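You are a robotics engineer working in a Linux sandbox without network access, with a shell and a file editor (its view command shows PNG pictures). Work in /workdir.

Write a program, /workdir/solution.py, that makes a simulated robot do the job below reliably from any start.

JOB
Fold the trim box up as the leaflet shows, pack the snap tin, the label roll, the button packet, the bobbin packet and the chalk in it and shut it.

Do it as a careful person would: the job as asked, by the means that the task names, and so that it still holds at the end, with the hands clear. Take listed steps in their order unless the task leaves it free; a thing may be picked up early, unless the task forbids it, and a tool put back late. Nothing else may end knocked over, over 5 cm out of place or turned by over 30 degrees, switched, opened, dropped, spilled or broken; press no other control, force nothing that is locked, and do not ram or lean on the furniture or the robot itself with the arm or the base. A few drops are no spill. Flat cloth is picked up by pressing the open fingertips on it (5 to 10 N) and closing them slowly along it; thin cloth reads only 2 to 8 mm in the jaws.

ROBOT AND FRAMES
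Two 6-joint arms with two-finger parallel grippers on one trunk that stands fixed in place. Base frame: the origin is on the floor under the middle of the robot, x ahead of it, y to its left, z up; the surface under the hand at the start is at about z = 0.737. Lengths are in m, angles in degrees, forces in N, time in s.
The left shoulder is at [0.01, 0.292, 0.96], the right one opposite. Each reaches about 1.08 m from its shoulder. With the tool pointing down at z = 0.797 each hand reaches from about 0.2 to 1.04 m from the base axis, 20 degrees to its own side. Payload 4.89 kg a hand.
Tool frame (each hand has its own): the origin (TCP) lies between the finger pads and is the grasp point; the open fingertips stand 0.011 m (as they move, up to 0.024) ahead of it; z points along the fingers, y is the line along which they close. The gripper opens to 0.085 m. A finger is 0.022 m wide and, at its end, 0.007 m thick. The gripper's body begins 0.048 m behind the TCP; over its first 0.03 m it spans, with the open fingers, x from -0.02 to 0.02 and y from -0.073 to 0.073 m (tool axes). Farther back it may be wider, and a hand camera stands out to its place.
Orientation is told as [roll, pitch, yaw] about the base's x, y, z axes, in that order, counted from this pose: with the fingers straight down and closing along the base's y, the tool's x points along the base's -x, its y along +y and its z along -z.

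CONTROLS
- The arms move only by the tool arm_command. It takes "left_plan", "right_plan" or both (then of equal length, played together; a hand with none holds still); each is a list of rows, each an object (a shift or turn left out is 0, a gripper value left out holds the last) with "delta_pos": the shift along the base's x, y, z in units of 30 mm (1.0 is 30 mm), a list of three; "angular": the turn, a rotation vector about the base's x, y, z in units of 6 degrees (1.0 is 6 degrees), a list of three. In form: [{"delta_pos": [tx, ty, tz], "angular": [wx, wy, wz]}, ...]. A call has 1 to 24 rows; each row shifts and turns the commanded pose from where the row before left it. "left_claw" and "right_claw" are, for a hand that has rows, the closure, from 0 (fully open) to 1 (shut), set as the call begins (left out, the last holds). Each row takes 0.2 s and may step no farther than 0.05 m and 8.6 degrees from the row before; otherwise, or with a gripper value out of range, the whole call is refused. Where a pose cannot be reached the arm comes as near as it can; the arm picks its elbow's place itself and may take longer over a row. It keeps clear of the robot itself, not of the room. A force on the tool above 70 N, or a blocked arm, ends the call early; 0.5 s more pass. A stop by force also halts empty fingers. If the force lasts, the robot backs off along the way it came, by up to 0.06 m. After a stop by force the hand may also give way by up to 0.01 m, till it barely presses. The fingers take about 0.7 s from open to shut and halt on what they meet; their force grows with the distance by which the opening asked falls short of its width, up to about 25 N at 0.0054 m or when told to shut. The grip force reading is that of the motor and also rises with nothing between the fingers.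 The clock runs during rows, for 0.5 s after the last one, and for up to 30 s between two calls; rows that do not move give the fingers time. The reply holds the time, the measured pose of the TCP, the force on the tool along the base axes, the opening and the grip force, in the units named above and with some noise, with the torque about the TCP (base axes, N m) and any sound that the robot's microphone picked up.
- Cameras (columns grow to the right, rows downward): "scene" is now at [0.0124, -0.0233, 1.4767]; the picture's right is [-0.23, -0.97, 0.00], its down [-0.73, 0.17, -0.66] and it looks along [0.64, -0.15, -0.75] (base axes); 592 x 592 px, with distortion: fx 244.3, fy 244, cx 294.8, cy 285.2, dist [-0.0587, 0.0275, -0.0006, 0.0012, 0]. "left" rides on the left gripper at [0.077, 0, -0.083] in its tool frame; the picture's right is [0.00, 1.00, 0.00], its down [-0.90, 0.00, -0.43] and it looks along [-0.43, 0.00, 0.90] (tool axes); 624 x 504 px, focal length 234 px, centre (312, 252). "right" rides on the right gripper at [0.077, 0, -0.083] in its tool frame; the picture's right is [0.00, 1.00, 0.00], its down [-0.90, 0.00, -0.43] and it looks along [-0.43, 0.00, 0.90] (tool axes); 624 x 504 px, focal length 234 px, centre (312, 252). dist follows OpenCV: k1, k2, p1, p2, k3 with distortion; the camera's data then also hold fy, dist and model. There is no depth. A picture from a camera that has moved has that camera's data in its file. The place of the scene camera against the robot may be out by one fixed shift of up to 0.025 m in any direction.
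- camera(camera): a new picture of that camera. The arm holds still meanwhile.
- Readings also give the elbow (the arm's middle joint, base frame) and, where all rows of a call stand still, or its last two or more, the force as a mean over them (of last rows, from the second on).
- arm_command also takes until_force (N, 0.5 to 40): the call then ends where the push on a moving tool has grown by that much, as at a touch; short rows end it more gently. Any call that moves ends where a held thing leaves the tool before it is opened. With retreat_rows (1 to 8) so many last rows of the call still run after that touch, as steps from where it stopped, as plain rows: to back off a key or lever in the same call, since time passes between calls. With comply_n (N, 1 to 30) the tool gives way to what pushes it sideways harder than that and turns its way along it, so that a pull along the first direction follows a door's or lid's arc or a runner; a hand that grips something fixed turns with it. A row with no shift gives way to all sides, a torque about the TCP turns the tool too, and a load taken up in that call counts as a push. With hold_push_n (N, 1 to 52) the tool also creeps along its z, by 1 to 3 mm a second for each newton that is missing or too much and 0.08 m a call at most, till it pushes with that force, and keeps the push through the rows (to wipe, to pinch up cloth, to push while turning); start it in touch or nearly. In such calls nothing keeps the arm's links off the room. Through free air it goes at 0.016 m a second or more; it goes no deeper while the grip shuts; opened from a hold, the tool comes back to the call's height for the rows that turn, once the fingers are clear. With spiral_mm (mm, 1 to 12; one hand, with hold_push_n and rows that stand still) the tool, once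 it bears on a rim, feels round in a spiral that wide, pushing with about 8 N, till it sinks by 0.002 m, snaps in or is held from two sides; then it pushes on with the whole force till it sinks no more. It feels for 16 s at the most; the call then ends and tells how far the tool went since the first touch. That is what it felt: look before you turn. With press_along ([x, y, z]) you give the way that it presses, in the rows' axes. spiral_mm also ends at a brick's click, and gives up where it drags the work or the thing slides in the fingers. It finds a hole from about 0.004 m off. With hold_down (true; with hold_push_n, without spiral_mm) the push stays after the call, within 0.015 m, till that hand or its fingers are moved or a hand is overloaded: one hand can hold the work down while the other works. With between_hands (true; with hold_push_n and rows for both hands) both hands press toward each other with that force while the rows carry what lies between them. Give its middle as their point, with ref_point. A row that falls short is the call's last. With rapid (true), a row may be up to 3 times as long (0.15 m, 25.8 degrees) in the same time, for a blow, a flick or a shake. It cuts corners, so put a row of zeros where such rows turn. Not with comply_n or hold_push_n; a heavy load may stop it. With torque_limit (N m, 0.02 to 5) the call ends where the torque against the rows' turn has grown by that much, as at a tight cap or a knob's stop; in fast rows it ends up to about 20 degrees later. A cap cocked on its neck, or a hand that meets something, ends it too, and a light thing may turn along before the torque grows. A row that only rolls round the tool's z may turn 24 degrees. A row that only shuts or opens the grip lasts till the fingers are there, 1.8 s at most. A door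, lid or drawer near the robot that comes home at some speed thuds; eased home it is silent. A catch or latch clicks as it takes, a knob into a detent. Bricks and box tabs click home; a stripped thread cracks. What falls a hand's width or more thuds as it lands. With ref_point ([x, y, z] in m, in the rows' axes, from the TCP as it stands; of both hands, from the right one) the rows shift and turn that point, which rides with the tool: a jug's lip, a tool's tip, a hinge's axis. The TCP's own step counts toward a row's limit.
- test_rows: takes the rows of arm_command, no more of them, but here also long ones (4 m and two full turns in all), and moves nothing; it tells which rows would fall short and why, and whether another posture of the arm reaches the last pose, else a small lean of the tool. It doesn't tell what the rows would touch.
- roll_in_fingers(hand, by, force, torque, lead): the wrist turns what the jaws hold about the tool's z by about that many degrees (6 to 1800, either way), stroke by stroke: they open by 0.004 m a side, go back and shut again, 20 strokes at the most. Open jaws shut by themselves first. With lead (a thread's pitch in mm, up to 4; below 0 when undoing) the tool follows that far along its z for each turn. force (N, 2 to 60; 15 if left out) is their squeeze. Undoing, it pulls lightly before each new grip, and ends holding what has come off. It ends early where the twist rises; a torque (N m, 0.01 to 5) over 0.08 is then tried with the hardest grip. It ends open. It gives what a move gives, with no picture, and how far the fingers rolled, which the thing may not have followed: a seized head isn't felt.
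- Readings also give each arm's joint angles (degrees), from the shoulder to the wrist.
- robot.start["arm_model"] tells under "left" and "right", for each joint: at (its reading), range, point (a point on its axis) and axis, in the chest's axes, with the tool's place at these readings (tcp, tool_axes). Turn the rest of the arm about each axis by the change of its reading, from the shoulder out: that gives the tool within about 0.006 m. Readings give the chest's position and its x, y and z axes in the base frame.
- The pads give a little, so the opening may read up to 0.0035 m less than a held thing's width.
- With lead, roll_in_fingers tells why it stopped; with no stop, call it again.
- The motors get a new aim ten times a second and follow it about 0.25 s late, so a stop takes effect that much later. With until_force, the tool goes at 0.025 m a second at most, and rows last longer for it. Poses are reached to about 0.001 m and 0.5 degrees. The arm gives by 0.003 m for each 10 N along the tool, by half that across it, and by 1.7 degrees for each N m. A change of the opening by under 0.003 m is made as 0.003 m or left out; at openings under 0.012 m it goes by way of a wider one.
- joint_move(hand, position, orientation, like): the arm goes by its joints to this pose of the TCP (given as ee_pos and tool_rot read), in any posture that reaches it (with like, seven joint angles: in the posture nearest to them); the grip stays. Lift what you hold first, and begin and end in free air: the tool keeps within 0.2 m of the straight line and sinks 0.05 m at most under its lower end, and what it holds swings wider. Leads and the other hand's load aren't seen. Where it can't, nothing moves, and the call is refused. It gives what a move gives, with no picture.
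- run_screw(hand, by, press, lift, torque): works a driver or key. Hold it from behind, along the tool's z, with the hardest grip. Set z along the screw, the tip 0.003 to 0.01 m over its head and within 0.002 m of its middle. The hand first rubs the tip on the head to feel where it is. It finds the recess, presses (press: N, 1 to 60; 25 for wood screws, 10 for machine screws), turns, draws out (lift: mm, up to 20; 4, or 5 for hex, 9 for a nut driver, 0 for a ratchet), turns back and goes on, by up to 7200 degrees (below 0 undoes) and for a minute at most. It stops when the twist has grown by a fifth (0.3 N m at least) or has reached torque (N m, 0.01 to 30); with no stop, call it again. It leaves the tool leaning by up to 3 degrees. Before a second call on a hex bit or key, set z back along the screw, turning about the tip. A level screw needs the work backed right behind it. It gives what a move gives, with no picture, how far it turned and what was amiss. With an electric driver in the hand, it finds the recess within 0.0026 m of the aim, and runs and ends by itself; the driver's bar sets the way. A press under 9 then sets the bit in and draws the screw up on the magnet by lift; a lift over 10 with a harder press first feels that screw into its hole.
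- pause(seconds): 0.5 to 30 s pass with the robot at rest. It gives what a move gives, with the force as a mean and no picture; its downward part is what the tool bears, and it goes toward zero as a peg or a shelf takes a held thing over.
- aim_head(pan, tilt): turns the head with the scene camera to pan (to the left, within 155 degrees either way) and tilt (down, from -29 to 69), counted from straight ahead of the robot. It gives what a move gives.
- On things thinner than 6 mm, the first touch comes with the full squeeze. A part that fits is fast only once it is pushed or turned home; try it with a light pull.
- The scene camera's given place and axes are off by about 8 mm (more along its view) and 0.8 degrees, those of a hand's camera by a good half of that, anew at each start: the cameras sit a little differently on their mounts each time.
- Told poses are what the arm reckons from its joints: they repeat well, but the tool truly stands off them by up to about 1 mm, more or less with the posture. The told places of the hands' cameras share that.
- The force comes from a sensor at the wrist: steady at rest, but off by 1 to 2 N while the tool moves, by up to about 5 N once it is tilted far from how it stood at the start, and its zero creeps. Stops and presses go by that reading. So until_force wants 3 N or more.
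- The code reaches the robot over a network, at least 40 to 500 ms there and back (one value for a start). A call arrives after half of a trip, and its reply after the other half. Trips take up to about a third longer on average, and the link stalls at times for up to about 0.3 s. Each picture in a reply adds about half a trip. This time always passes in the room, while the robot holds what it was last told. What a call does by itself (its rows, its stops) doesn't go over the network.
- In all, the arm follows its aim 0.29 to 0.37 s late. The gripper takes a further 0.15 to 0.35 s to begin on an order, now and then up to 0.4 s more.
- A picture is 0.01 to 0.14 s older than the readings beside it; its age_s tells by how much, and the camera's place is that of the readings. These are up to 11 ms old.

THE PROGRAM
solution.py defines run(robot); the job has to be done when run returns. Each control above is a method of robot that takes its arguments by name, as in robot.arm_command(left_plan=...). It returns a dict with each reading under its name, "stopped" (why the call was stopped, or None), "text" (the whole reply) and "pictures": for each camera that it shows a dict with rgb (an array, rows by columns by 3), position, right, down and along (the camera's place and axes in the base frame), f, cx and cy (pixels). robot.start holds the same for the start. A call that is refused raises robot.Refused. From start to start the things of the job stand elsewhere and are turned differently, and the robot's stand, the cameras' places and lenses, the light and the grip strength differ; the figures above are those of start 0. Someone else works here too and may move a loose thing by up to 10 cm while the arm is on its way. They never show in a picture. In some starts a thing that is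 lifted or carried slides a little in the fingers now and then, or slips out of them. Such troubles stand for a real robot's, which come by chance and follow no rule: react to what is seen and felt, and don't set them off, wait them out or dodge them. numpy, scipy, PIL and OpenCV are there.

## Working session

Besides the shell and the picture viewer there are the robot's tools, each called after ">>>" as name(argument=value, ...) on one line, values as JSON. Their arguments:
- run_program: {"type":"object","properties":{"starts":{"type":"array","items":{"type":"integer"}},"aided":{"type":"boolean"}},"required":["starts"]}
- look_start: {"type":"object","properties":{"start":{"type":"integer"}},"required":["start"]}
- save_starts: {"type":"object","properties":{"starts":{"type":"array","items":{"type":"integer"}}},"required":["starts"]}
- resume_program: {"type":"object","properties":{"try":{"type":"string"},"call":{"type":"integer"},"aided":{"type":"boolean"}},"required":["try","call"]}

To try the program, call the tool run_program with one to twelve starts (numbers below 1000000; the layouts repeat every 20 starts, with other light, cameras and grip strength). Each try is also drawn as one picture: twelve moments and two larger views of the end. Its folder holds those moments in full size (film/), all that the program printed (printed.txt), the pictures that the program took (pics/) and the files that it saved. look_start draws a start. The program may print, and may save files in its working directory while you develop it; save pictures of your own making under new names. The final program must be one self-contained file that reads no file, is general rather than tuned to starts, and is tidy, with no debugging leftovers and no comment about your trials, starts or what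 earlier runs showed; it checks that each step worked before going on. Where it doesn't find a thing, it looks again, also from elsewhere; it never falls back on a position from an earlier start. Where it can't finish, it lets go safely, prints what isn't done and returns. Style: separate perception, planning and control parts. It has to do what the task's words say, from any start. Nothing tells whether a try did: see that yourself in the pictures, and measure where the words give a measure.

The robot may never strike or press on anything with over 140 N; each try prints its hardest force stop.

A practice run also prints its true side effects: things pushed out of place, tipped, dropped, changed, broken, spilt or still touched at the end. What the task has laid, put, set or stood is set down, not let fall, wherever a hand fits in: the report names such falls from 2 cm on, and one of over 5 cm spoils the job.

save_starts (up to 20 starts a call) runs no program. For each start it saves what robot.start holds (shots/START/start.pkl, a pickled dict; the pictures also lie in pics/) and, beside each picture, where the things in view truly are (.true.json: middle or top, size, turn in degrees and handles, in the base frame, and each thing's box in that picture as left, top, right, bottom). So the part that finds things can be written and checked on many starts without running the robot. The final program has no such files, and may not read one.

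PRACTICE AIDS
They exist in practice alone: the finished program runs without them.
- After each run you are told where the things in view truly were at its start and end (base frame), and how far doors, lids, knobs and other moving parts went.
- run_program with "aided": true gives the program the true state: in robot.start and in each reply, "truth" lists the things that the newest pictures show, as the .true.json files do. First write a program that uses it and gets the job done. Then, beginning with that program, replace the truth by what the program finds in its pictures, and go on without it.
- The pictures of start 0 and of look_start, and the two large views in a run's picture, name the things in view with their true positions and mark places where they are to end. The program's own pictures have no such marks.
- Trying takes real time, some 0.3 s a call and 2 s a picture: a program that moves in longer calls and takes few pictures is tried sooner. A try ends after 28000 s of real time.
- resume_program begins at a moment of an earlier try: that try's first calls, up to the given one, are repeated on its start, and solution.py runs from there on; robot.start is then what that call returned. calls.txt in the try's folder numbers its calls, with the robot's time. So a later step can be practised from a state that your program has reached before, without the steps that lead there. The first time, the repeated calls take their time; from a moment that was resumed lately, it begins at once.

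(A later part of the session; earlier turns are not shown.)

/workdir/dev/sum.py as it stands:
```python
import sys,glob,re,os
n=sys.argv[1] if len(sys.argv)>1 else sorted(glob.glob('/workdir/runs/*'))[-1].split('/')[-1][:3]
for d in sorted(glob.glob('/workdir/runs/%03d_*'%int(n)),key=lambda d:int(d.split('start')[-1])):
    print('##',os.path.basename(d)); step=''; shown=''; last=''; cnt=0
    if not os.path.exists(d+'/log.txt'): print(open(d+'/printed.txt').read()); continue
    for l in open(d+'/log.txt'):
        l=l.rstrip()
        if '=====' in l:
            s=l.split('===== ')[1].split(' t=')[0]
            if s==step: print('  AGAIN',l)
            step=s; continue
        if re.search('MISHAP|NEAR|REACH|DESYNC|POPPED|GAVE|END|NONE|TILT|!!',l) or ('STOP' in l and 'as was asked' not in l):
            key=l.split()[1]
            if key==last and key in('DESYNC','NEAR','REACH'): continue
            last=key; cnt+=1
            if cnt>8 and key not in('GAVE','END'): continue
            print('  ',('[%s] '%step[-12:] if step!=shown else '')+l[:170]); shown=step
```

>>> run_program(starts=[27402,3129,3028,3037,3127,3060,3086,3103,3148,3099,3052,3124], aided=true)

```text
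start 27402: the program ran to its end; ended at 880 s after 452 calls; force stops 0; side effects: none; picture: runs/074_start27402/film.png
truly, at the start (base frame, m): trim box middle [0.584, -0.109, 0.746], turned -20.0 degrees; snap tin middle [0.495, -0.381, 0.754], turned 94.0 degrees; trim box inside top [0.584, -0.107, 0.748], turned -20.0 degrees; label roll middle [0.668, 0.364, 0.755], turned -176.0 degrees; button packet middle [0.407, -0.339, 0.755], turned -57.0 degrees; bobbin packet middle [0.788, -0.352, 0.755], turned -9.0 degrees; chalk middle [0.895, 0.278, 0.753], turned 126.0 degrees; trim box lid flap middle [0.692, 0.189, 0.746], turned to 0.0 degrees (shut 90.0, open 0.0); trim box lid middle [0.657, 0.095, 0.746], turned to 0.0 degrees (shut 90.0, open 0.0); trim box left lid wing middle [0.559, 0.133, 0.746], turned to 0.0 degrees (shut 90.0, open 0.0); trim box inner wall middle [0.527, -0.264, 0.746], turned to 0.0 degrees (shut 90.0, open 0.0); trim box wall top middle [0.537, -0.239, 0.746], turned to -0.0 degrees (shut 90.0, open 0.0); trim box front wall middle [0.546, -0.213, 0.746], turned to -0.0 degrees (shut 90.0, open 0.0); trim box left front ear middle [0.437, -0.175, 0.746], turned to -0.0 degrees (shut 90.0, open 0.0); trim box right lid wing middle [0.758, 0.062, 0.746], turned to 0.0 degrees (shut 90.0, open 0.0); trim box right front ear middle [0.654, -0.254, 0.746], turned to -0.0 degrees (shut 90.0, open 0.0)
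truly, at the end (base frame, m): 
truly, parts that move: trim box lid flap turns from 90 (shut) to 0 (open) degrees: 0 at the start, 0 to 117.8 on the way, 87.1 at the end; trim box lid turns from 90 (shut) to 0 (open) degrees: 0 at the start, -0.3 to 92.8 on the way, 92.8 at the end; trim box left lid wing turns from 90 (shut) to 0 (open) degrees: 0 at the start, 0 to 154.9 on the way, 92.4 at the end; trim box inner wall turns from 90 (shut) to 0 (open) degrees: 0 at the start, -1 to 108.8 on the way, 87.9 at the end; trim box wall top turns from 90 (shut) to 0 (open) degrees: -0 at the start, -0.1 to 98.8 on the way, 91.3 at the end; trim box front wall turns from 90 (shut) to 0 (open) degrees: -0 at the start, -0 to 90.6 on the way, 89.4 at the end; trim box left front ear turns from 90 (shut) to 0 (open) degrees: -0 at the start, -45.2 to 147.5 on the way, 89.6 at the end; trim box right lid wing turns from 90 (shut) to 0 (open) degrees: 0 at the start, 0 to 157.6 on the way, 94 at the end
Trying again: stopped in row 8 (left hand): the held thing left the tool; the commanded pose is now the measured one.
The box is folded, packed and shut.

start 3129: the program ran to its end; ended at 840 s after 460 calls; force stops 0; side effects: none; picture: runs/074_start3129/film.png
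truly, at the start (base frame, m): trim box middle [0.76, -0.044, 0.746], turned -23.0 degrees; snap tin middle [0.695, -0.342, 0.754], turned 14.0 degrees; trim box inside top [0.76, -0.042, 0.747], turned -23.0 degrees; label roll middle [0.649, 0.434, 0.754], turned 56.0 degrees; button packet middle [0.785, -0.443, 0.754], turned 78.0 degrees; bobbin packet middle [0.897, -0.372, 0.755], turned -93.0 degrees; chalk middle [0.661, 0.306, 0.753], turned 22.0 degrees; trim box left back ear middle [0.696, 0.103, 0.746], turned to 0.0 degrees (shut 90.0, open 0.0); trim box left side middle [0.653, 0.001, 0.746], turned to 0.0 degrees (shut 90.0, open 0.0); trim box left lid wing middle [0.748, 0.199, 0.746], turned to 0.0 degrees (shut 90.0, open 0.0); trim box left front ear middle [0.609, -0.102, 0.746], turned to -0.0 degrees (shut 90.0, open 0.0); trim box back wall middle [0.803, 0.058, 0.746], turned to -0.0 degrees (shut 90.0, open 0.0); trim box inner wall middle [0.695, -0.196, 0.746], turned to 0.0 degrees (shut 90.0, open 0.0); trim box lid middle [0.844, 0.155, 0.746], turned to 0.0 degrees (shut 90.0, open 0.0); trim box wall top middle [0.706, -0.171, 0.746], turned to -0.0 degrees (shut 90.0, open 0.0); trim box right front ear middle [0.822, -0.192, 0.746], turned to -0.0 degrees (shut 90.0, open 0.0)
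truly, at the end (base frame, m): 
truly, parts that move: trim box left back ear turns from 90 (shut) to 0 (open) degrees: 0 at the start, -56.6 to 154.2 on the way, 89.4 at the end; trim box left side turns from 90 (shut) to 0 (open) degrees: 0 at the start, 0 to 153.9 on the way, 89.4 at the end; trim box left lid wing turns from 90 (shut) to 0 (open) degrees: 0 at the start, 0 to 158.6 on the way, 94.6 at the end; trim box left front ear turns from 90 (shut) to 0 (open) degrees: -0 at the start, -56.7 to 149.1 on the way, 89.6 at the end; trim box back wall turns from 90 (shut) to 0 (open) degrees: -0 at the start, -0.1 to 90.6 on the way, 87.5 at the end; trim box inner wall turns from 90 (shut) to 0 (open) degrees: 0 at the start, -1.2 to 108.8 on the way, 87.9 at the end; trim box lid turns from 90 (shut) to 0 (open) degrees: 0 at the start, 0 to 93.5 on the way, 93.5 at the end; trim box wall top turns from 90 (shut) to 0 (open) degrees: -0 at the start, -0.1 to 98.9 on the way, 91.2 at the end
The box is folded, packed and shut.

start 3028: the program ran to its end; ended at 936 s after 440 calls; force stops 0; side effects: none; picture: runs/074_start3028/film.png
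truly, at the start (base frame, m): trim box middle [0.692, -0.073, 0.736], turned 12.0 degrees; snap tin middle [0.877, -0.319, 0.744], turned 24.0 degrees; trim box inside top [0.692, -0.071, 0.738], turned 12.0 degrees; label roll middle [0.726, 0.37, 0.745], turned -150.0 degrees; button packet middle [0.761, -0.325, 0.745], turned 36.0 degrees; bobbin packet middle [0.668, -0.472, 0.745], turned 52.0 degrees; chalk middle [0.86, 0.203, 0.743], turned -155.0 degrees; trim box lid flap middle [0.628, 0.238, 0.736], turned to 0.0 degrees (shut 90.0, open 0.0); trim box lid middle [0.648, 0.139, 0.736], turned to 0.0 degrees (shut 90.0, open 0.0); trim box left lid wing middle [0.544, 0.12, 0.736], turned to 0.0 degrees (shut 90.0, open 0.0); trim box right lid wing middle [0.751, 0.163, 0.736], turned to 0.0 degrees (shut 90.0, open 0.0); trim box back wall middle [0.67, 0.036, 0.736], turned to -0.0 degrees (shut 90.0, open 0.0); trim box inner wall middle [0.726, -0.235, 0.736], turned to 0.0 degrees (shut 90.0, open 0.0); trim box wall top middle [0.72, -0.208, 0.736], turned to -0.0 degrees (shut 90.0, open 0.0); trim box left front ear middle [0.602, -0.207, 0.736], turned to -0.0 degrees (shut 90.0, open 0.0); trim box left back ear middle [0.557, 0.011, 0.736], turned to 0.0 degrees (shut 90.0, open 0.0)
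truly, at the end (base frame, m): 
truly, parts that move: trim box lid flap turns from 90 (shut) to 0 (open) degrees: 0 at the start, 0 to 117.9 on the way, 86 at the end; trim box lid turns from 90 (shut) to 0 (open) degrees: 0 at the start, 0 to 93.6 on the way, 93.6 at the end; trim box left lid wing turns from 90 (shut) to 0 (open) degrees: 0 at the start, 0 to 158.5 on the way, 94.5 at the end; trim box right lid wing turns from 90 (shut) to 0 (open) degrees: 0 at the start, 0 to 157.6 on the way, 94 at the end; trim box back wall turns from 90 (shut) to 0 (open) degrees: -0 at the start, -0.1 to 90.6 on the way, 87.5 at the end; trim box inner wall turns from 90 (shut) to 0 (open) degrees: 0 at the start, -1 to 108.8 on the way, 87.8 at the end; trim box wall top turns from 90 (shut) to 0 (open) degrees: -0 at the start, -0.1 to 99.2 on the way, 91.4 at the end; trim box left front ear turns from 90 (shut) to 0 (open) degrees: -0 at the start, -54.1 to 150.1 on the way, 89.6 at the end
The box is folded, packed and shut.

start 3037: the program ran to its end; ended at 969 s after 492 calls; force stops 1, the hardest at 70 N; side effects: none; picture: runs/074_start3037/film.png
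truly, at the start (base frame, m): trim box middle [0.684, -0.089, 0.735], turned 7.0 degrees; snap tin middle [0.701, -0.351, 0.743], turned -147.0 degrees; trim box inside top [0.683, -0.088, 0.736], turned 7.0 degrees; label roll middle [0.585, 0.411, 0.743], turned 98.0 degrees; button packet middle [0.869, -0.429, 0.743], turned -47.0 degrees; bobbin packet middle [0.874, 0.029, 0.744], turned -93.0 degrees; chalk middle [0.707, 0.317, 0.742], turned 35.0 degrees; trim box left front ear middle [0.582, -0.214, 0.735], turned to -0.0 degrees (shut 90.0, open 0.0); trim box inner wall middle [0.703, -0.253, 0.735], turned to 0.0 degrees (shut 90.0, open 0.0); trim box wall top middle [0.7, -0.227, 0.735], turned to -0.0 degrees (shut 90.0, open 0.0); trim box front wall middle [0.696, -0.199, 0.735], turned to -0.0 degrees (shut 90.0, open 0.0); trim box left lid wing middle [0.553, 0.116, 0.735], turned to 0.0 degrees (shut 90.0, open 0.0); trim box lid flap middle [0.647, 0.226, 0.735], turned to 0.0 degrees (shut 90.0, open 0.0); trim box lid middle [0.659, 0.126, 0.735], turned to 0.0 degrees (shut 90.0, open 0.0); trim box left side middle [0.569, -0.103, 0.735], turned to 0.0 degrees (shut 90.0, open 0.0); trim box left back ear middle [0.556, 0.007, 0.735], turned to 0.0 degrees (shut 90.0, open 0.0)
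truly, at the end (base frame, m): 
truly, parts that move: trim box left front ear turns from 90 (shut) to 0 (open) degrees: -0 at the start, -50.1 to 148.5 on the way, 89.6 at the end; trim box inner wall turns from 90 (shut) to 0 (open) degrees: 0 at the start, -1 to 106.7 on the way, 88.6 at the end; trim box wall top turns from 90 (shut) to 0 (open) degrees: -0 at the start, -0.1 to 98.8 on the way, 90.5 at the end; trim box front wall turns from 90 (shut) to 0 (open) degrees: -0 at the start, -0 to 90.6 on the way, 89.4 at the end; trim box left lid wing turns from 90 (shut) to 0 (open) degrees: 0 at the start, 0 to 157.9 on the way, 94.3 at the end; trim box lid flap turns from 90 (shut) to 0 (open) degrees: 0 at the start, 0 to 115.3 on the way, 88.3 at the end; trim box lid turns from 90 (shut) to 0 (open) degrees: 0 at the start, 0 to 91.8 on the way, 91.8 at the end; trim box left side turns from 90 (shut) to 0 (open) degrees: 0 at the start, 0 to 152.1 on the way, 89.3 at the end
Trying again to roll the front wall over and lock it: stopped in row 2 (left hand): the force on the tool passed its limit at 70 N (the readings are from after the stop); the commanded pose is now the measured one.
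The box is folded, packed and shut.

start 3127: the program ran to its end; ended at 876 s after 473 calls; force stops 0; side effects: none; picture: runs/074_start3127/film.png
truly, at the start (base frame, m): trim box middle [0.639, 0.172, 0.736], turned -155.0 degrees; snap tin middle [0.957, -0.143, 0.744], turned -52.0 degrees; trim box inside top [0.64, 0.171, 0.737], turned -155.0 degrees; label roll middle [0.519, 0.433, 0.744], turned -126.0 degrees; button packet middle [0.873, -0.2, 0.744], turned 67.0 degrees; bobbin packet middle [0.735, -0.334, 0.745], turned -171.0 degrees; chalk middle [0.658, 0.469, 0.743], turned 10.0 degrees; trim box left front ear middle [0.697, 0.323, 0.736], turned to -0.0 degrees (shut 90.0, open 0.0); trim box wall top middle [0.582, 0.298, 0.736], turned to -0.0 degrees (shut 90.0, open 0.0); trim box front wall middle [0.593, 0.273, 0.736], turned to -0.0 degrees (shut 90.0, open 0.0); trim box inner wall middle [0.57, 0.323, 0.736], turned to 0.0 degrees (shut 90.0, open 0.0); trim box left side middle [0.744, 0.22, 0.736], turned to 0.0 degrees (shut 90.0, open 0.0); trim box right front ear middle [0.487, 0.227, 0.736], turned to -0.0 degrees (shut 90.0, open 0.0); trim box right side middle [0.534, 0.124, 0.736], turned to 0.0 degrees (shut 90.0, open 0.0); trim box left back ear middle [0.79, 0.12, 0.736], turned to 0.0 degrees (shut 90.0, open 0.0); trim box back wall middle [0.685, 0.072, 0.736], turned to -0.0 degrees (shut 90.0, open 0.0)
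truly, at the end (base frame, m): 
truly, parts that move: trim box left front ear turns from 90 (shut) to 0 (open) degrees: -0 at the start, -56.4 to 148.2 on the way, 89.6 at the end; trim box wall top turns from 90 (shut) to 0 (open) degrees: -0 at the start, -0.1 to 98.8 on the way, 90.9 at the end; trim box front wall turns from 90 (shut) to 0 (open) degrees: -0 at the start, -0 to 90.6 on the way, 89.4 at the end; trim box inner wall turns from 90 (shut) to 0 (open) degrees: 0 at the start, -1 to 108.8 on the way, 88.2 at the end; trim box left side turns from 90 (shut) to 0 (open) degrees: 0 at the start, 0 to 154 on the way, 89.3 at the end; trim box right front ear turns from 90 (shut) to 0 (open) degrees: -0 at the start, -56.6 to 149.3 on the way, 89.6 at the end; trim box right side turns from 90 (shut) to 0 (open) degrees: 0 at the start, 0 to 154 on the way, 89.3 at the end; trim box left back ear turns from 90 (shut) to 0 (open) degrees: 0 at the start, -56.3 to 156.8 on the way, 89.4 at the end
Trying again: the fingers met something beside the snap tin.
The box is folded, packed and shut.

start 3060: the program ran to its end; ended at 830 s after 478 calls; force stops 0; side effects: none; picture: runs/074_start3060/film.png
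truly, at the start (base frame, m): trim box middle [0.723, -0.139, 0.75], turned -12.0 degrees; snap tin middle [0.541, -0.258, 0.758], turned 96.0 degrees; trim box inside top [0.723, -0.137, 0.751], turned -12.0 degrees; label roll middle [0.608, 0.227, 0.758], turned 0.0 degrees; button packet middle [0.541, -0.415, 0.758], turned 133.0 degrees; bobbin packet middle [0.622, -0.541, 0.759], turned 12.0 degrees; chalk middle [0.88, 0.251, 0.757], turned 30.0 degrees; trim box inner wall middle [0.688, -0.3, 0.75], turned to 0.0 degrees (shut 90.0, open 0.0); trim box left front ear middle [0.586, -0.225, 0.75], turned to -0.0 degrees (shut 90.0, open 0.0); trim box left lid wing middle [0.666, 0.098, 0.75], turned to 0.0 degrees (shut 90.0, open 0.0); trim box wall top middle [0.694, -0.274, 0.75], turned to -0.0 degrees (shut 90.0, open 0.0); trim box front wall middle [0.7, -0.247, 0.75], turned to -0.0 degrees (shut 90.0, open 0.0); trim box lid middle [0.768, 0.073, 0.75], turned to 0.0 degrees (shut 90.0, open 0.0); trim box lid flap middle [0.789, 0.171, 0.75], turned to 0.0 degrees (shut 90.0, open 0.0); trim box left back ear middle [0.633, -0.007, 0.75], turned to 0.0 degrees (shut 90.0, open 0.0); trim box left side middle [0.61, -0.115, 0.75], turned to 0.0 degrees (shut 90.0, open 0.0)
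truly, at the end (base frame, m): 
truly, parts that move: trim box inner wall turns from 90 (shut) to 0 (open) degrees: 0 at the start, -1 to 107.9 on the way, 88.1 at the end; trim box left front ear turns from 90 (shut) to 0 (open) degrees: -0 at the start, -51.7 to 148.8 on the way, 89.6 at the end; trim box left lid wing turns from 90 (shut) to 0 (open) degrees: 0 at the start, 0 to 153.8 on the way, 91.7 at the end; trim box wall top turns from 90 (shut) to 0 (open) degrees: -0 at the start, -0.1 to 98.9 on the way, 91.1 at the end; trim box front wall turns from 90 (shut) to 0 (open) degrees: -0 at the start, -0 to 90.6 on the way, 89.4 at the end; trim box lid turns from 90 (shut) to 0 (open) degrees: 0 at the start, 0 to 92.9 on the way, 92.9 at the end; trim box lid flap turns from 90 (shut) to 0 (open) degrees: 0 at the start, 0 to 114.9 on the way, 86.8 at the end; trim box left back ear turns from 90 (shut) to 0 (open) degrees: 0 at the start, -51.6 to 157.9 on the way, 89.4 at the end
The box is folded, packed and shut.

start 3086: the program ran to its end; ended at 940 s after 477 calls; force stops 0; side effects: none; picture: runs/074_start3086/film.png
truly, at the start (base frame, m): trim box middle [0.706, 0.001, 0.749], turned -20.0 degrees; snap tin middle [0.784, -0.383, 0.757], turned 98.0 degrees; trim box inside top [0.707, 0.003, 0.751], turned -20.0 degrees; label roll middle [0.569, 0.175, 0.758], turned -135.0 degrees; button packet middle [0.552, -0.216, 0.758], turned 33.0 degrees; bobbin packet middle [0.678, -0.284, 0.758], turned -47.0 degrees; chalk middle [0.755, 0.407, 0.756], turned 5.0 degrees; trim box left lid wing middle [0.682, 0.243, 0.749], turned to 0.0 degrees (shut 90.0, open 0.0); trim box lid flap middle [0.815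, 0.299, 0.749], turned to 0.0 degrees (shut 90.0, open 0.0); trim box lid middle [0.78, 0.204, 0.749], turned to 0.0 degrees (shut 90.0, open 0.0); trim box left back ear middle [0.635, 0.144, 0.749], turned to 0.0 degrees (shut 90.0, open 0.0); trim box inner wall middle [0.649, -0.154, 0.749], turned to 0.0 degrees (shut 90.0, open 0.0); trim box back wall middle [0.744, 0.105, 0.749], turned to -0.0 degrees (shut 90.0, open 0.0); trim box wall top middle [0.659, -0.129, 0.749], turned to -0.0 degrees (shut 90.0, open 0.0); trim box front wall middle [0.668, -0.103, 0.749], turned to -0.0 degrees (shut 90.0, open 0.0); trim box right lid wing middle [0.88, 0.171, 0.749], turned to 0.0 degrees (shut 90.0, open 0.0)
truly, at the end (base frame, m): 
truly, parts that move: trim box left lid wing turns from 90 (shut) to 0 (open) degrees: 0 at the start, 0 to 157.3 on the way, 93.9 at the end; trim box lid flap turns from 90 (shut) to 0 (open) degrees: 0 at the start, 0 to 115.8 on the way, 87 at the end; trim box lid turns from 90 (shut) to 0 (open) degrees: 0 at the start, 0 to 92.7 on the way, 92.7 at the end; trim box left back ear turns from 90 (shut) to 0 (open) degrees: 0 at the start, -57.4 to 157.8 on the way, 89.4 at the end; trim box inner wall turns from 90 (shut) to 0 (open) degrees: 0 at the start, -1 to 108.9 on the way, 88.1 at the end; trim box back wall turns from 90 (shut) to 0 (open) degrees: -0 at the start, -0.1 to 90.6 on the way, 88.1 at the end; trim box wall top turns from 90 (shut) to 0 (open) degrees: -0 at the start, -0.1 to 98.3 on the way, 91.1 at the end; trim box front wall turns from 90 (shut) to 0 (open) degrees: -0 at the start, -0 to 89.9 on the way, 89.4 at the end
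The box is folded, packed and shut.

start 3103: the program ran to its end; ended at 878 s after 461 calls; force stops 0; side effects: none; picture: runs/074_start3103/film.png
truly, at the start (base frame, m): trim box middle [0.746, 0.084, 0.748], turned 16.0 degrees; snap tin middle [0.662, -0.219, 0.756], turned -177.0 degrees; trim box inside top [0.745, 0.086, 0.749], turned 16.0 degrees; label roll middle [0.99, 0.493, 0.756], turned 82.0 degrees; button packet middle [0.737, -0.271, 0.756], turned -180.0 degrees; bobbin packet middle [0.884, -0.197, 0.757], turned -143.0 degrees; chalk middle [0.773, 0.522, 0.755], turned -161.0 degrees; trim box lid flap middle [0.656, 0.389, 0.748], turned to 0.0 degrees (shut 90.0, open 0.0); trim box left lid wing middle [0.583, 0.265, 0.748], turned to 0.0 degrees (shut 90.0, open 0.0); trim box lid middle [0.685, 0.292, 0.748], turned to 0.0 degrees (shut 90.0, open 0.0); trim box left front ear middle [0.666, -0.056, 0.748], turned to -0.0 degrees (shut 90.0, open 0.0); trim box left back ear middle [0.604, 0.157, 0.748], turned to 0.0 degrees (shut 90.0, open 0.0); trim box right lid wing middle [0.785, 0.324, 0.748], turned to 0.0 degrees (shut 90.0, open 0.0); trim box back wall middle [0.714, 0.19, 0.748], turned to -0.0 degrees (shut 90.0, open 0.0); trim box left side middle [0.635, 0.052, 0.748], turned to 0.0 degrees (shut 90.0, open 0.0); trim box inner wall middle [0.792, -0.074, 0.748], turned to 0.0 degrees (shut 90.0, open 0.0)
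truly, at the end (base frame, m): 
truly, parts that move: trim box lid flap turns from 90 (shut) to 0 (open) degrees: 0 at the start, 0 to 115.4 on the way, 87 at the end; trim box left lid wing turns from 90 (shut) to 0 (open) degrees: 0 at the start, 0 to 157.5 on the way, 94 at the end; trim box lid turns from 90 (shut) to 0 (open) degrees: 0 at the start, 0 to 92.8 on the way, 92.8 at the end; trim box left front ear turns from 90 (shut) to 0 (open) degrees: -0 at the start, -49.4 to 149.9 on the way, 89.6 at the end; trim box left back ear turns from 90 (shut) to 0 (open) degrees: 0 at the start, -49.4 to 156.2 on the way, 89.4 at the end; trim box right lid wing turns from 90 (shut) to 0 (open) degrees: 0 at the start, 0 to 158.8 on the way, 94.8 at the end; trim box back wall turns from 90 (shut) to 0 (open) degrees: -0 at the start, -0.1 to 90.6 on the way, 88 at the end; trim box left side turns from 90 (shut) to 0 (open) degrees: 0 at the start, 0 to 151.9 on the way, 89.3 at the end
The box is folded, packed and shut.

start 3148: the program ran to its end; ended at 801 s after 450 calls; force stops 0; side effects: none; picture: runs/074_start3148/film.png
truly, at the start (base frame, m): trim box middle [0.692, -0.073, 0.738], turned 12.0 degrees; snap tin middle [0.877, -0.319, 0.746], turned 24.0 degrees; trim box inside top [0.692, -0.071, 0.739], turned 12.0 degrees; label roll middle [0.726, 0.37, 0.746], turned -150.0 degrees; button packet middle [0.761, -0.325, 0.746], turned 36.0 degrees; bobbin packet middle [0.668, -0.472, 0.747], turned 52.0 degrees; chalk middle [0.86, 0.203, 0.745], turned -155.0 degrees; trim box left lid wing middle [0.544, 0.12, 0.738], turned to 0.0 degrees (shut 90.0, open 0.0); trim box left back ear middle [0.557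, 0.011, 0.738], turned to 0.0 degrees (shut 90.0, open 0.0); trim box inner wall middle [0.726, -0.235, 0.738], turned to 0.0 degrees (shut 90.0, open 0.0); trim box lid middle [0.648, 0.139, 0.738], turned to 0.0 degrees (shut 90.0, open 0.0); trim box left front ear middle [0.602, -0.207, 0.738], turned to -0.0 degrees (shut 90.0, open 0.0); trim box wall top middle [0.72, -0.208, 0.738], turned to -0.0 degrees (shut 90.0, open 0.0); trim box front wall middle [0.715, -0.181, 0.738], turned to -0.0 degrees (shut 90.0, open 0.0); trim box back wall middle [0.67, 0.036, 0.738], turned to -0.0 degrees (shut 90.0, open 0.0); trim box lid flap middle [0.628, 0.238, 0.738], turned to 0.0 degrees (shut 90.0, open 0.0)
truly, at the end (base frame, m): 
truly, parts that move: trim box left lid wing turns from 90 (shut) to 0 (open) degrees: 0 at the start, 0 to 156 on the way, 93 at the end; trim box left back ear turns from 90 (shut) to 0 (open) degrees: 0 at the start, -57 to 155.3 on the way, 89.5 at the end; trim box inner wall turns from 90 (shut) to 0 (open) degrees: 0 at the start, -1 to 108.9 on the way, 88.4 at the end; trim box lid turns from 90 (shut) to 0 (open) degrees: 0 at the start, -0.1 to 92.3 on the way, 92.3 at the end; trim box left front ear turns from 90 (shut) to 0 (open) degrees: -0 at the start, -57.1 to 149.3 on the way, 89.6 at the end; trim box wall top turns from 90 (shut) to 0 (open) degrees: -0 at the start, -0.1 to 98.6 on the way, 90.7 at the end; trim box front wall turns from 90 (shut) to 0 (open) degrees: -0 at the start, -0 to 90.2 on the way, 89.4 at the end; trim box back wall turns from 90 (shut) to 0 (open) degrees: -0 at the start, -0.1 to 90.6 on the way, 88.4 at the end
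Trying again: the snap tin is not in the fingers.
The box is folded, packed and shut.

start 3099: the program ran to its end; ended at 820 s after 477 calls; force stops 0; side effects: none; picture: runs/074_start3099/film.png
truly, at the start (base frame, m): trim box middle [0.625, -0.13, 0.744], turned -2.0 degrees; snap tin middle [0.608, -0.37, 0.752], turned 141.0 degrees; trim box inside top [0.625, -0.128, 0.745], turned -2.0 degrees; label roll middle [0.634, 0.273, 0.752], turned 128.0 degrees; button packet middle [0.475, -0.364, 0.752], turned -119.0 degrees; bobbin packet middle [0.776, -0.394, 0.753], turned 1.0 degrees; chalk middle [0.928, 0.216, 0.751], turned -156.0 degrees; trim box left front ear middle [0.506, -0.239, 0.744], turned to -0.0 degrees (shut 90.0, open 0.0); trim box inner wall middle [0.62, -0.295, 0.744], turned to 0.0 degrees (shut 90.0, open 0.0); trim box wall top middle [0.621, -0.268, 0.744], turned to -0.0 degrees (shut 90.0, open 0.0); trim box front wall middle [0.622, -0.241, 0.744], turned to -0.0 degrees (shut 90.0, open 0.0); trim box left lid wing middle [0.527, 0.093, 0.744], turned to 0.0 degrees (shut 90.0, open 0.0); trim box lid middle [0.632, 0.086, 0.744], turned to 0.0 degrees (shut 90.0, open 0.0); trim box left back ear middle [0.513, -0.016, 0.744], turned to 0.0 degrees (shut 90.0, open 0.0); trim box back wall middle [0.629, -0.019, 0.744], turned to -0.0 degrees (shut 90.0, open 0.0); trim box lid flap middle [0.635, 0.187, 0.744], turned to 0.0 degrees (shut 90.0, open 0.0)
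truly, at the end (base frame, m): 
truly, parts that move: trim box left front ear turns from 90 (shut) to 0 (open) degrees: -0 at the start, -54.2 to 146.9 on the way, 89.6 at the end; trim box inner wall turns from 90 (shut) to 0 (open) degrees: 0 at the start, -1 to 109.1 on the way, 88.9 at the end; trim box wall top turns from 90 (shut) to 0 (open) degrees: -0 at the start, -0.1 to 98.2 on the way, 90.2 at the end; trim box front wall turns from 90 (shut) to 0 (open) degrees: -0 at the start, -0 to 89.9 on the way, 89.4 at the end; trim box left lid wing turns from 90 (shut) to 0 (open) degrees: 0 at the start, 0 to 157.8 on the way, 94.1 at the end; trim box lid turns from 90 (shut) to 0 (open) degrees: 0 at the start, -0.1 to 93.1 on the way, 93.1 at the end; trim box left back ear turns from 90 (shut) to 0 (open) degrees: 0 at the start, -54.2 to 158.2 on the way, 89.4 at the end; trim box back wall turns from 90 (shut) to 0 (open) degrees: -0 at the start, -0.1 to 90.6 on the way, 87.5 at the end
Trying again: the snap tin is not in the fingers.
The box is folded, packed and shut.

start 3052: the program ran to its end; ended at 917 s after 471 calls; force stops 0; side effects: none; picture: runs/074_start3052/film.png
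truly, at the start (base frame, m): trim box middle [0.657, -0.057, 0.743], turned -28.0 degrees; snap tin middle [0.537, -0.398, 0.751], turned -145.0 degrees; trim box inside top [0.658, -0.055, 0.745], turned -28.0 degrees; label roll middle [0.472, 0.045, 0.752], turned 157.0 degrees; button packet middle [0.666, -0.461, 0.752], turned -142.0 degrees; bobbin packet middle [0.819, -0.268, 0.752], turned -144.0 degrees; chalk middle [0.925, 0.231, 0.75], turned -104.0 degrees; trim box left back ear middle [0.606, 0.095, 0.743], turned to 0.0 degrees (shut 90.0, open 0.0); trim box left side middle [0.555, -0.003, 0.743], turned to 0.0 degrees (shut 90.0, open 0.0); trim box left lid wing middle [0.666, 0.187, 0.743], turned to 0.0 degrees (shut 90.0, open 0.0); trim box back wall middle [0.709, 0.041, 0.743], turned to -0.0 degrees (shut 90.0, open 0.0); trim box inner wall middle [0.58, -0.203, 0.743], turned to 0.0 degrees (shut 90.0, open 0.0); trim box lid middle [0.758, 0.135, 0.743], turned to 0.0 degrees (shut 90.0, open 0.0); trim box wall top middle [0.592, -0.179, 0.743], turned to -0.0 degrees (shut 90.0, open 0.0); trim box front wall middle [0.605, -0.155, 0.743], turned to -0.0 degrees (shut 90.0, open 0.0); trim box left front ear middle [0.502, -0.102, 0.743], turned to -0.0 degrees (shut 90.0, open 0.0)
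truly, at the end (base frame, m): 
truly, parts that move: trim box left back ear turns from 90 (shut) to 0 (open) degrees: 0 at the start, -45 to 154.9 on the way, 89.4 at the end; trim box left side turns from 90 (shut) to 0 (open) degrees: 0 at the start, 0 to 150.8 on the way, 89.3 at the end; trim box left lid wing turns from 90 (shut) to 0 (open) degrees: 0 at the start, 0 to 156.4 on the way, 93.3 at the end; trim box back wall turns from 90 (shut) to 0 (open) degrees: -0 at the start, -0.1 to 90.6 on the way, 87.8 at the end; trim box inner wall turns from 90 (shut) to 0 (open) degrees: 0 at the start, -1 to 108.9 on the way, 87.9 at the end; trim box lid turns from 90 (shut) to 0 (open) degrees: 0 at the start, 0 to 92.9 on the way, 92.9 at the end; trim box wall top turns from 90 (shut) to 0 (open) degrees: -0 at the start, -0.1 to 98.8 on the way, 91.2 at the end; trim box front wall turns from 90 (shut) to 0 (open) degrees: -0 at the start, -0 to 90.6 on the way, 89.4 at the end
Trying again: stopped in row 6 (left hand): the held thing left the tool; the commanded pose is now the measured one.
The box is folded, packed and shut.

start 3124: the program ran to its end; ended at 804 s after 454 calls; force stops 0; side effects: none; picture: runs/074_start3124/film.png
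truly, at the start (base frame, m): trim box middle [0.799, -0.03, 0.749], turned 21.0 degrees; snap tin middle [0.858, -0.3, 0.757], turned 144.0 degrees; trim box inside top [0.798, -0.028, 0.751], turned 21.0 degrees; label roll middle [0.913, 0.305, 0.758], turned 174.0 degrees; button packet middle [0.645, -0.339, 0.758], turned -87.0 degrees; bobbin packet middle [0.696, -0.429, 0.758], turned 174.0 degrees; chalk middle [0.918, 0.427, 0.756], turned 164.0 degrees; trim box left front ear middle [0.732, -0.176, 0.749], turned to -0.0 degrees (shut 90.0, open 0.0); trim box left side middle [0.691, -0.071, 0.749], turned to 0.0 degrees (shut 90.0, open 0.0); trim box inner wall middle [0.858, -0.184, 0.749], turned to 0.0 degrees (shut 90.0, open 0.0); trim box wall top middle [0.849, -0.159, 0.749], turned to -0.0 degrees (shut 90.0, open 0.0); trim box front wall middle [0.839, -0.133, 0.749], turned to -0.0 degrees (shut 90.0, open 0.0)
truly, at the end (base frame, m): 
truly, parts that move: trim box left front ear turns from 90 (shut) to 0 (open) degrees: -0 at the start, -43.5 to 148.3 on the way, 89.6 at the end; trim box left side turns from 90 (shut) to 0 (open) degrees: 0 at the start, 0 to 150.4 on the way, 89.5 at the end; trim box inner wall turns from 90 (shut) to 0 (open) degrees: 0 at the start, -0.9 to 108.1 on the way, 87.8 at the end; trim box wall top turns from 90 (shut) to 0 (open) degrees: -0 at the start, -0.1 to 99 on the way, 91.4 at the end; trim box front wall turns from 90 (shut) to 0 (open) degrees: -0 at the start, -0 to 90.8 on the way, 89.4 at the end; trim box back wall turns from 90 (shut) to 0 (open) degrees: -0 at the start, -0.1 to 90.6 on the way, 87.7 at the end; trim box lid turns from 90 (shut) to 0 (open) degrees: 0 at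 the start, -0.1 to 93.4 on the way, 93.4 at the end; trim box left back ear turns from 90 (shut) to 0 (open) degrees: 0 at the start, -43.5 to 154.4 on the way, 89.4 at the end
Trying again: the button packet is not in the fingers.
The box is folded, packed and shut.
```

```bash
cd /workdir && python3 dev/sum.py 74 2>&1 | tail -60; ls runs | tail -15; wc -l src/*.py solution.py
```

```text
## 074_start3028
   [shut the lid] 440 END t=935 cpu=13
## 074_start3037
   [ and lock it] 188    STOP stopped in row 2 (left hand): the force on the tool passed its limit at 70 N (the readings are from after the  [ 0.5  0.1 -0.2] [-1.1 -3.1 -3.2]
   188 MISHAP stopped in row 2 (left hand): the force on the tool passed its limit at 70 N (the readings are from after the stop); the commanded pose is now the measured one
  AGAIN 188 ===== roll the front wall over and lock it t=344
   [shut the lid] 492 END t=969 cpu=15
## 074_start3052
   [d the things] 49    STOP stopped in row 6 (left hand): the held thing left the tool; the commanded pose is now the measured one [ 0.   0.6 -0.3]
   49 MISHAP stopped in row 6 (left hand): the held thing left the tool; the commanded pose is now the measured one
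   [shut the lid] 471 END t=916 cpu=13
## 074_start3060
   [shut the lid] 478 END t=830 cpu=13
## 074_start3086
   [d the things] 30   things snap t:-2,5,0 label :NONE button:2,2,3 bobbin:-0,4,-2 chalk:2,-2,-2
   33   things label :NONE
   36   things label :NONE
   [shut the lid] 477 END t=939 cpu=13
## 074_start3099
   [k the things] 346 MISHAP the snap tin is not in the fingers
   [shut the lid] 477 END t=820 cpu=13
## 074_start3103
   [shut the lid] 461 END t=878 cpu=13
## 074_start3124
   [k the things] 362 MISHAP the button packet is not in the fingers
   [shut the lid] 454 END t=804 cpu=13
## 074_start3127
   [k the things] 340 MISHAP the fingers met something beside the snap tin
   [shut the lid] 473 END t=876 cpu=13
## 074_start3129
   [shut the lid] 460 END t=840 cpu=13
## 074_start3148
   [k the things] 332 MISHAP the snap tin is not in the fingers
   [shut the lid] 450 END t=800 cpu=13
## 074_start27402
   [k the things] 387    STOP stopped in row 8 (left hand): the held thing left the tool; the commanded pose is now the measured one [ 0.  -0.7 -0.9]
   387 MISHAP stopped in row 8 (left hand): the held thing left the tool; the commanded pose is now the measured one
   [shut the lid] 452 END t=880 cpu=13
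065_start653828
065_start88144
065_start907149
074_start27402
074_start3028
074_start3037
074_start3052
074_start3060
074_start3086
074_start3099
074_start3103
074_start3124
074_start3127
074_start3129
074_start3148
    81 src/1_base.py
   136 src/1b_models.py
   245 src/2_see.py
    99 src/2b_see.py
    32 src/2c_see.py
   208 src/3_plan.py
   173 src/4_control.py
   326 src/5_skills.py
   611 src/6_job.py
   122 src/dev.py
     0 src/devrun.py
  2033 solution.py
  4066 total
```

```bash
cd /workdir; grep -n -i -E "stop|force" runs/074_start3037/log.txt | head -40
```

```text
5:23    STOP stopped in row 11 (right hand): the force on the tool changed by as much as was asked; the commanded pose now  [-0.3  0.  -1.2]
6:26    STOP stopped in row 11 (left hand): the force on the tool changed by as much as was asked; the commanded pose now l [ 0.   0.1 -1.8]
16:38    STOP stopped in row 8 (left hand): the force on the tool changed by as much as was asked; the commanded pose now li [-0.2 -0.3  0.1]
23:50    STOP stopped in row 8 (left hand): the force on the tool changed by as much as was asked; the commanded pose now li [-0.6 -0.2 -0.5]
98:188    STOP stopped in row 2 (left hand): the force on the tool passed its limit at 70 N (the readings are from after the  [ 0.5  0.1 -0.2] [-1.1 -3.1 -3.2]
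99:188 MISHAP stopped in row 2 (left hand): the force on the tool passed its limit at 70 N (the readings are from after the stop); the commanded pose is now the measured one
191:382    STOP stopped in row 14 (right hand): the force on the tool changed by as much as was asked; the commanded pose now  [-0.2 -0.1 -0.6]
200:397    STOP stopped in row 14 (left hand): the force on the tool changed by as much as was asked; the commanded pose now l [ 0.1 -0.7 -1. ]
209:411    STOP stopped in row 14 (right hand): the force on the tool changed by as much as was asked; the commanded pose now  [-0.1  0.  -1. ]
218:426    STOP stopped in row 14 (left hand): the force on the tool changed by as much as was asked; the commanded pose now l [-0.3 -0.3 -0.3]
227:440    STOP stopped in row 14 (left hand): the force on the tool changed by as much as was asked; the commanded pose now l [-0.4 -0.5 -0.6]
```

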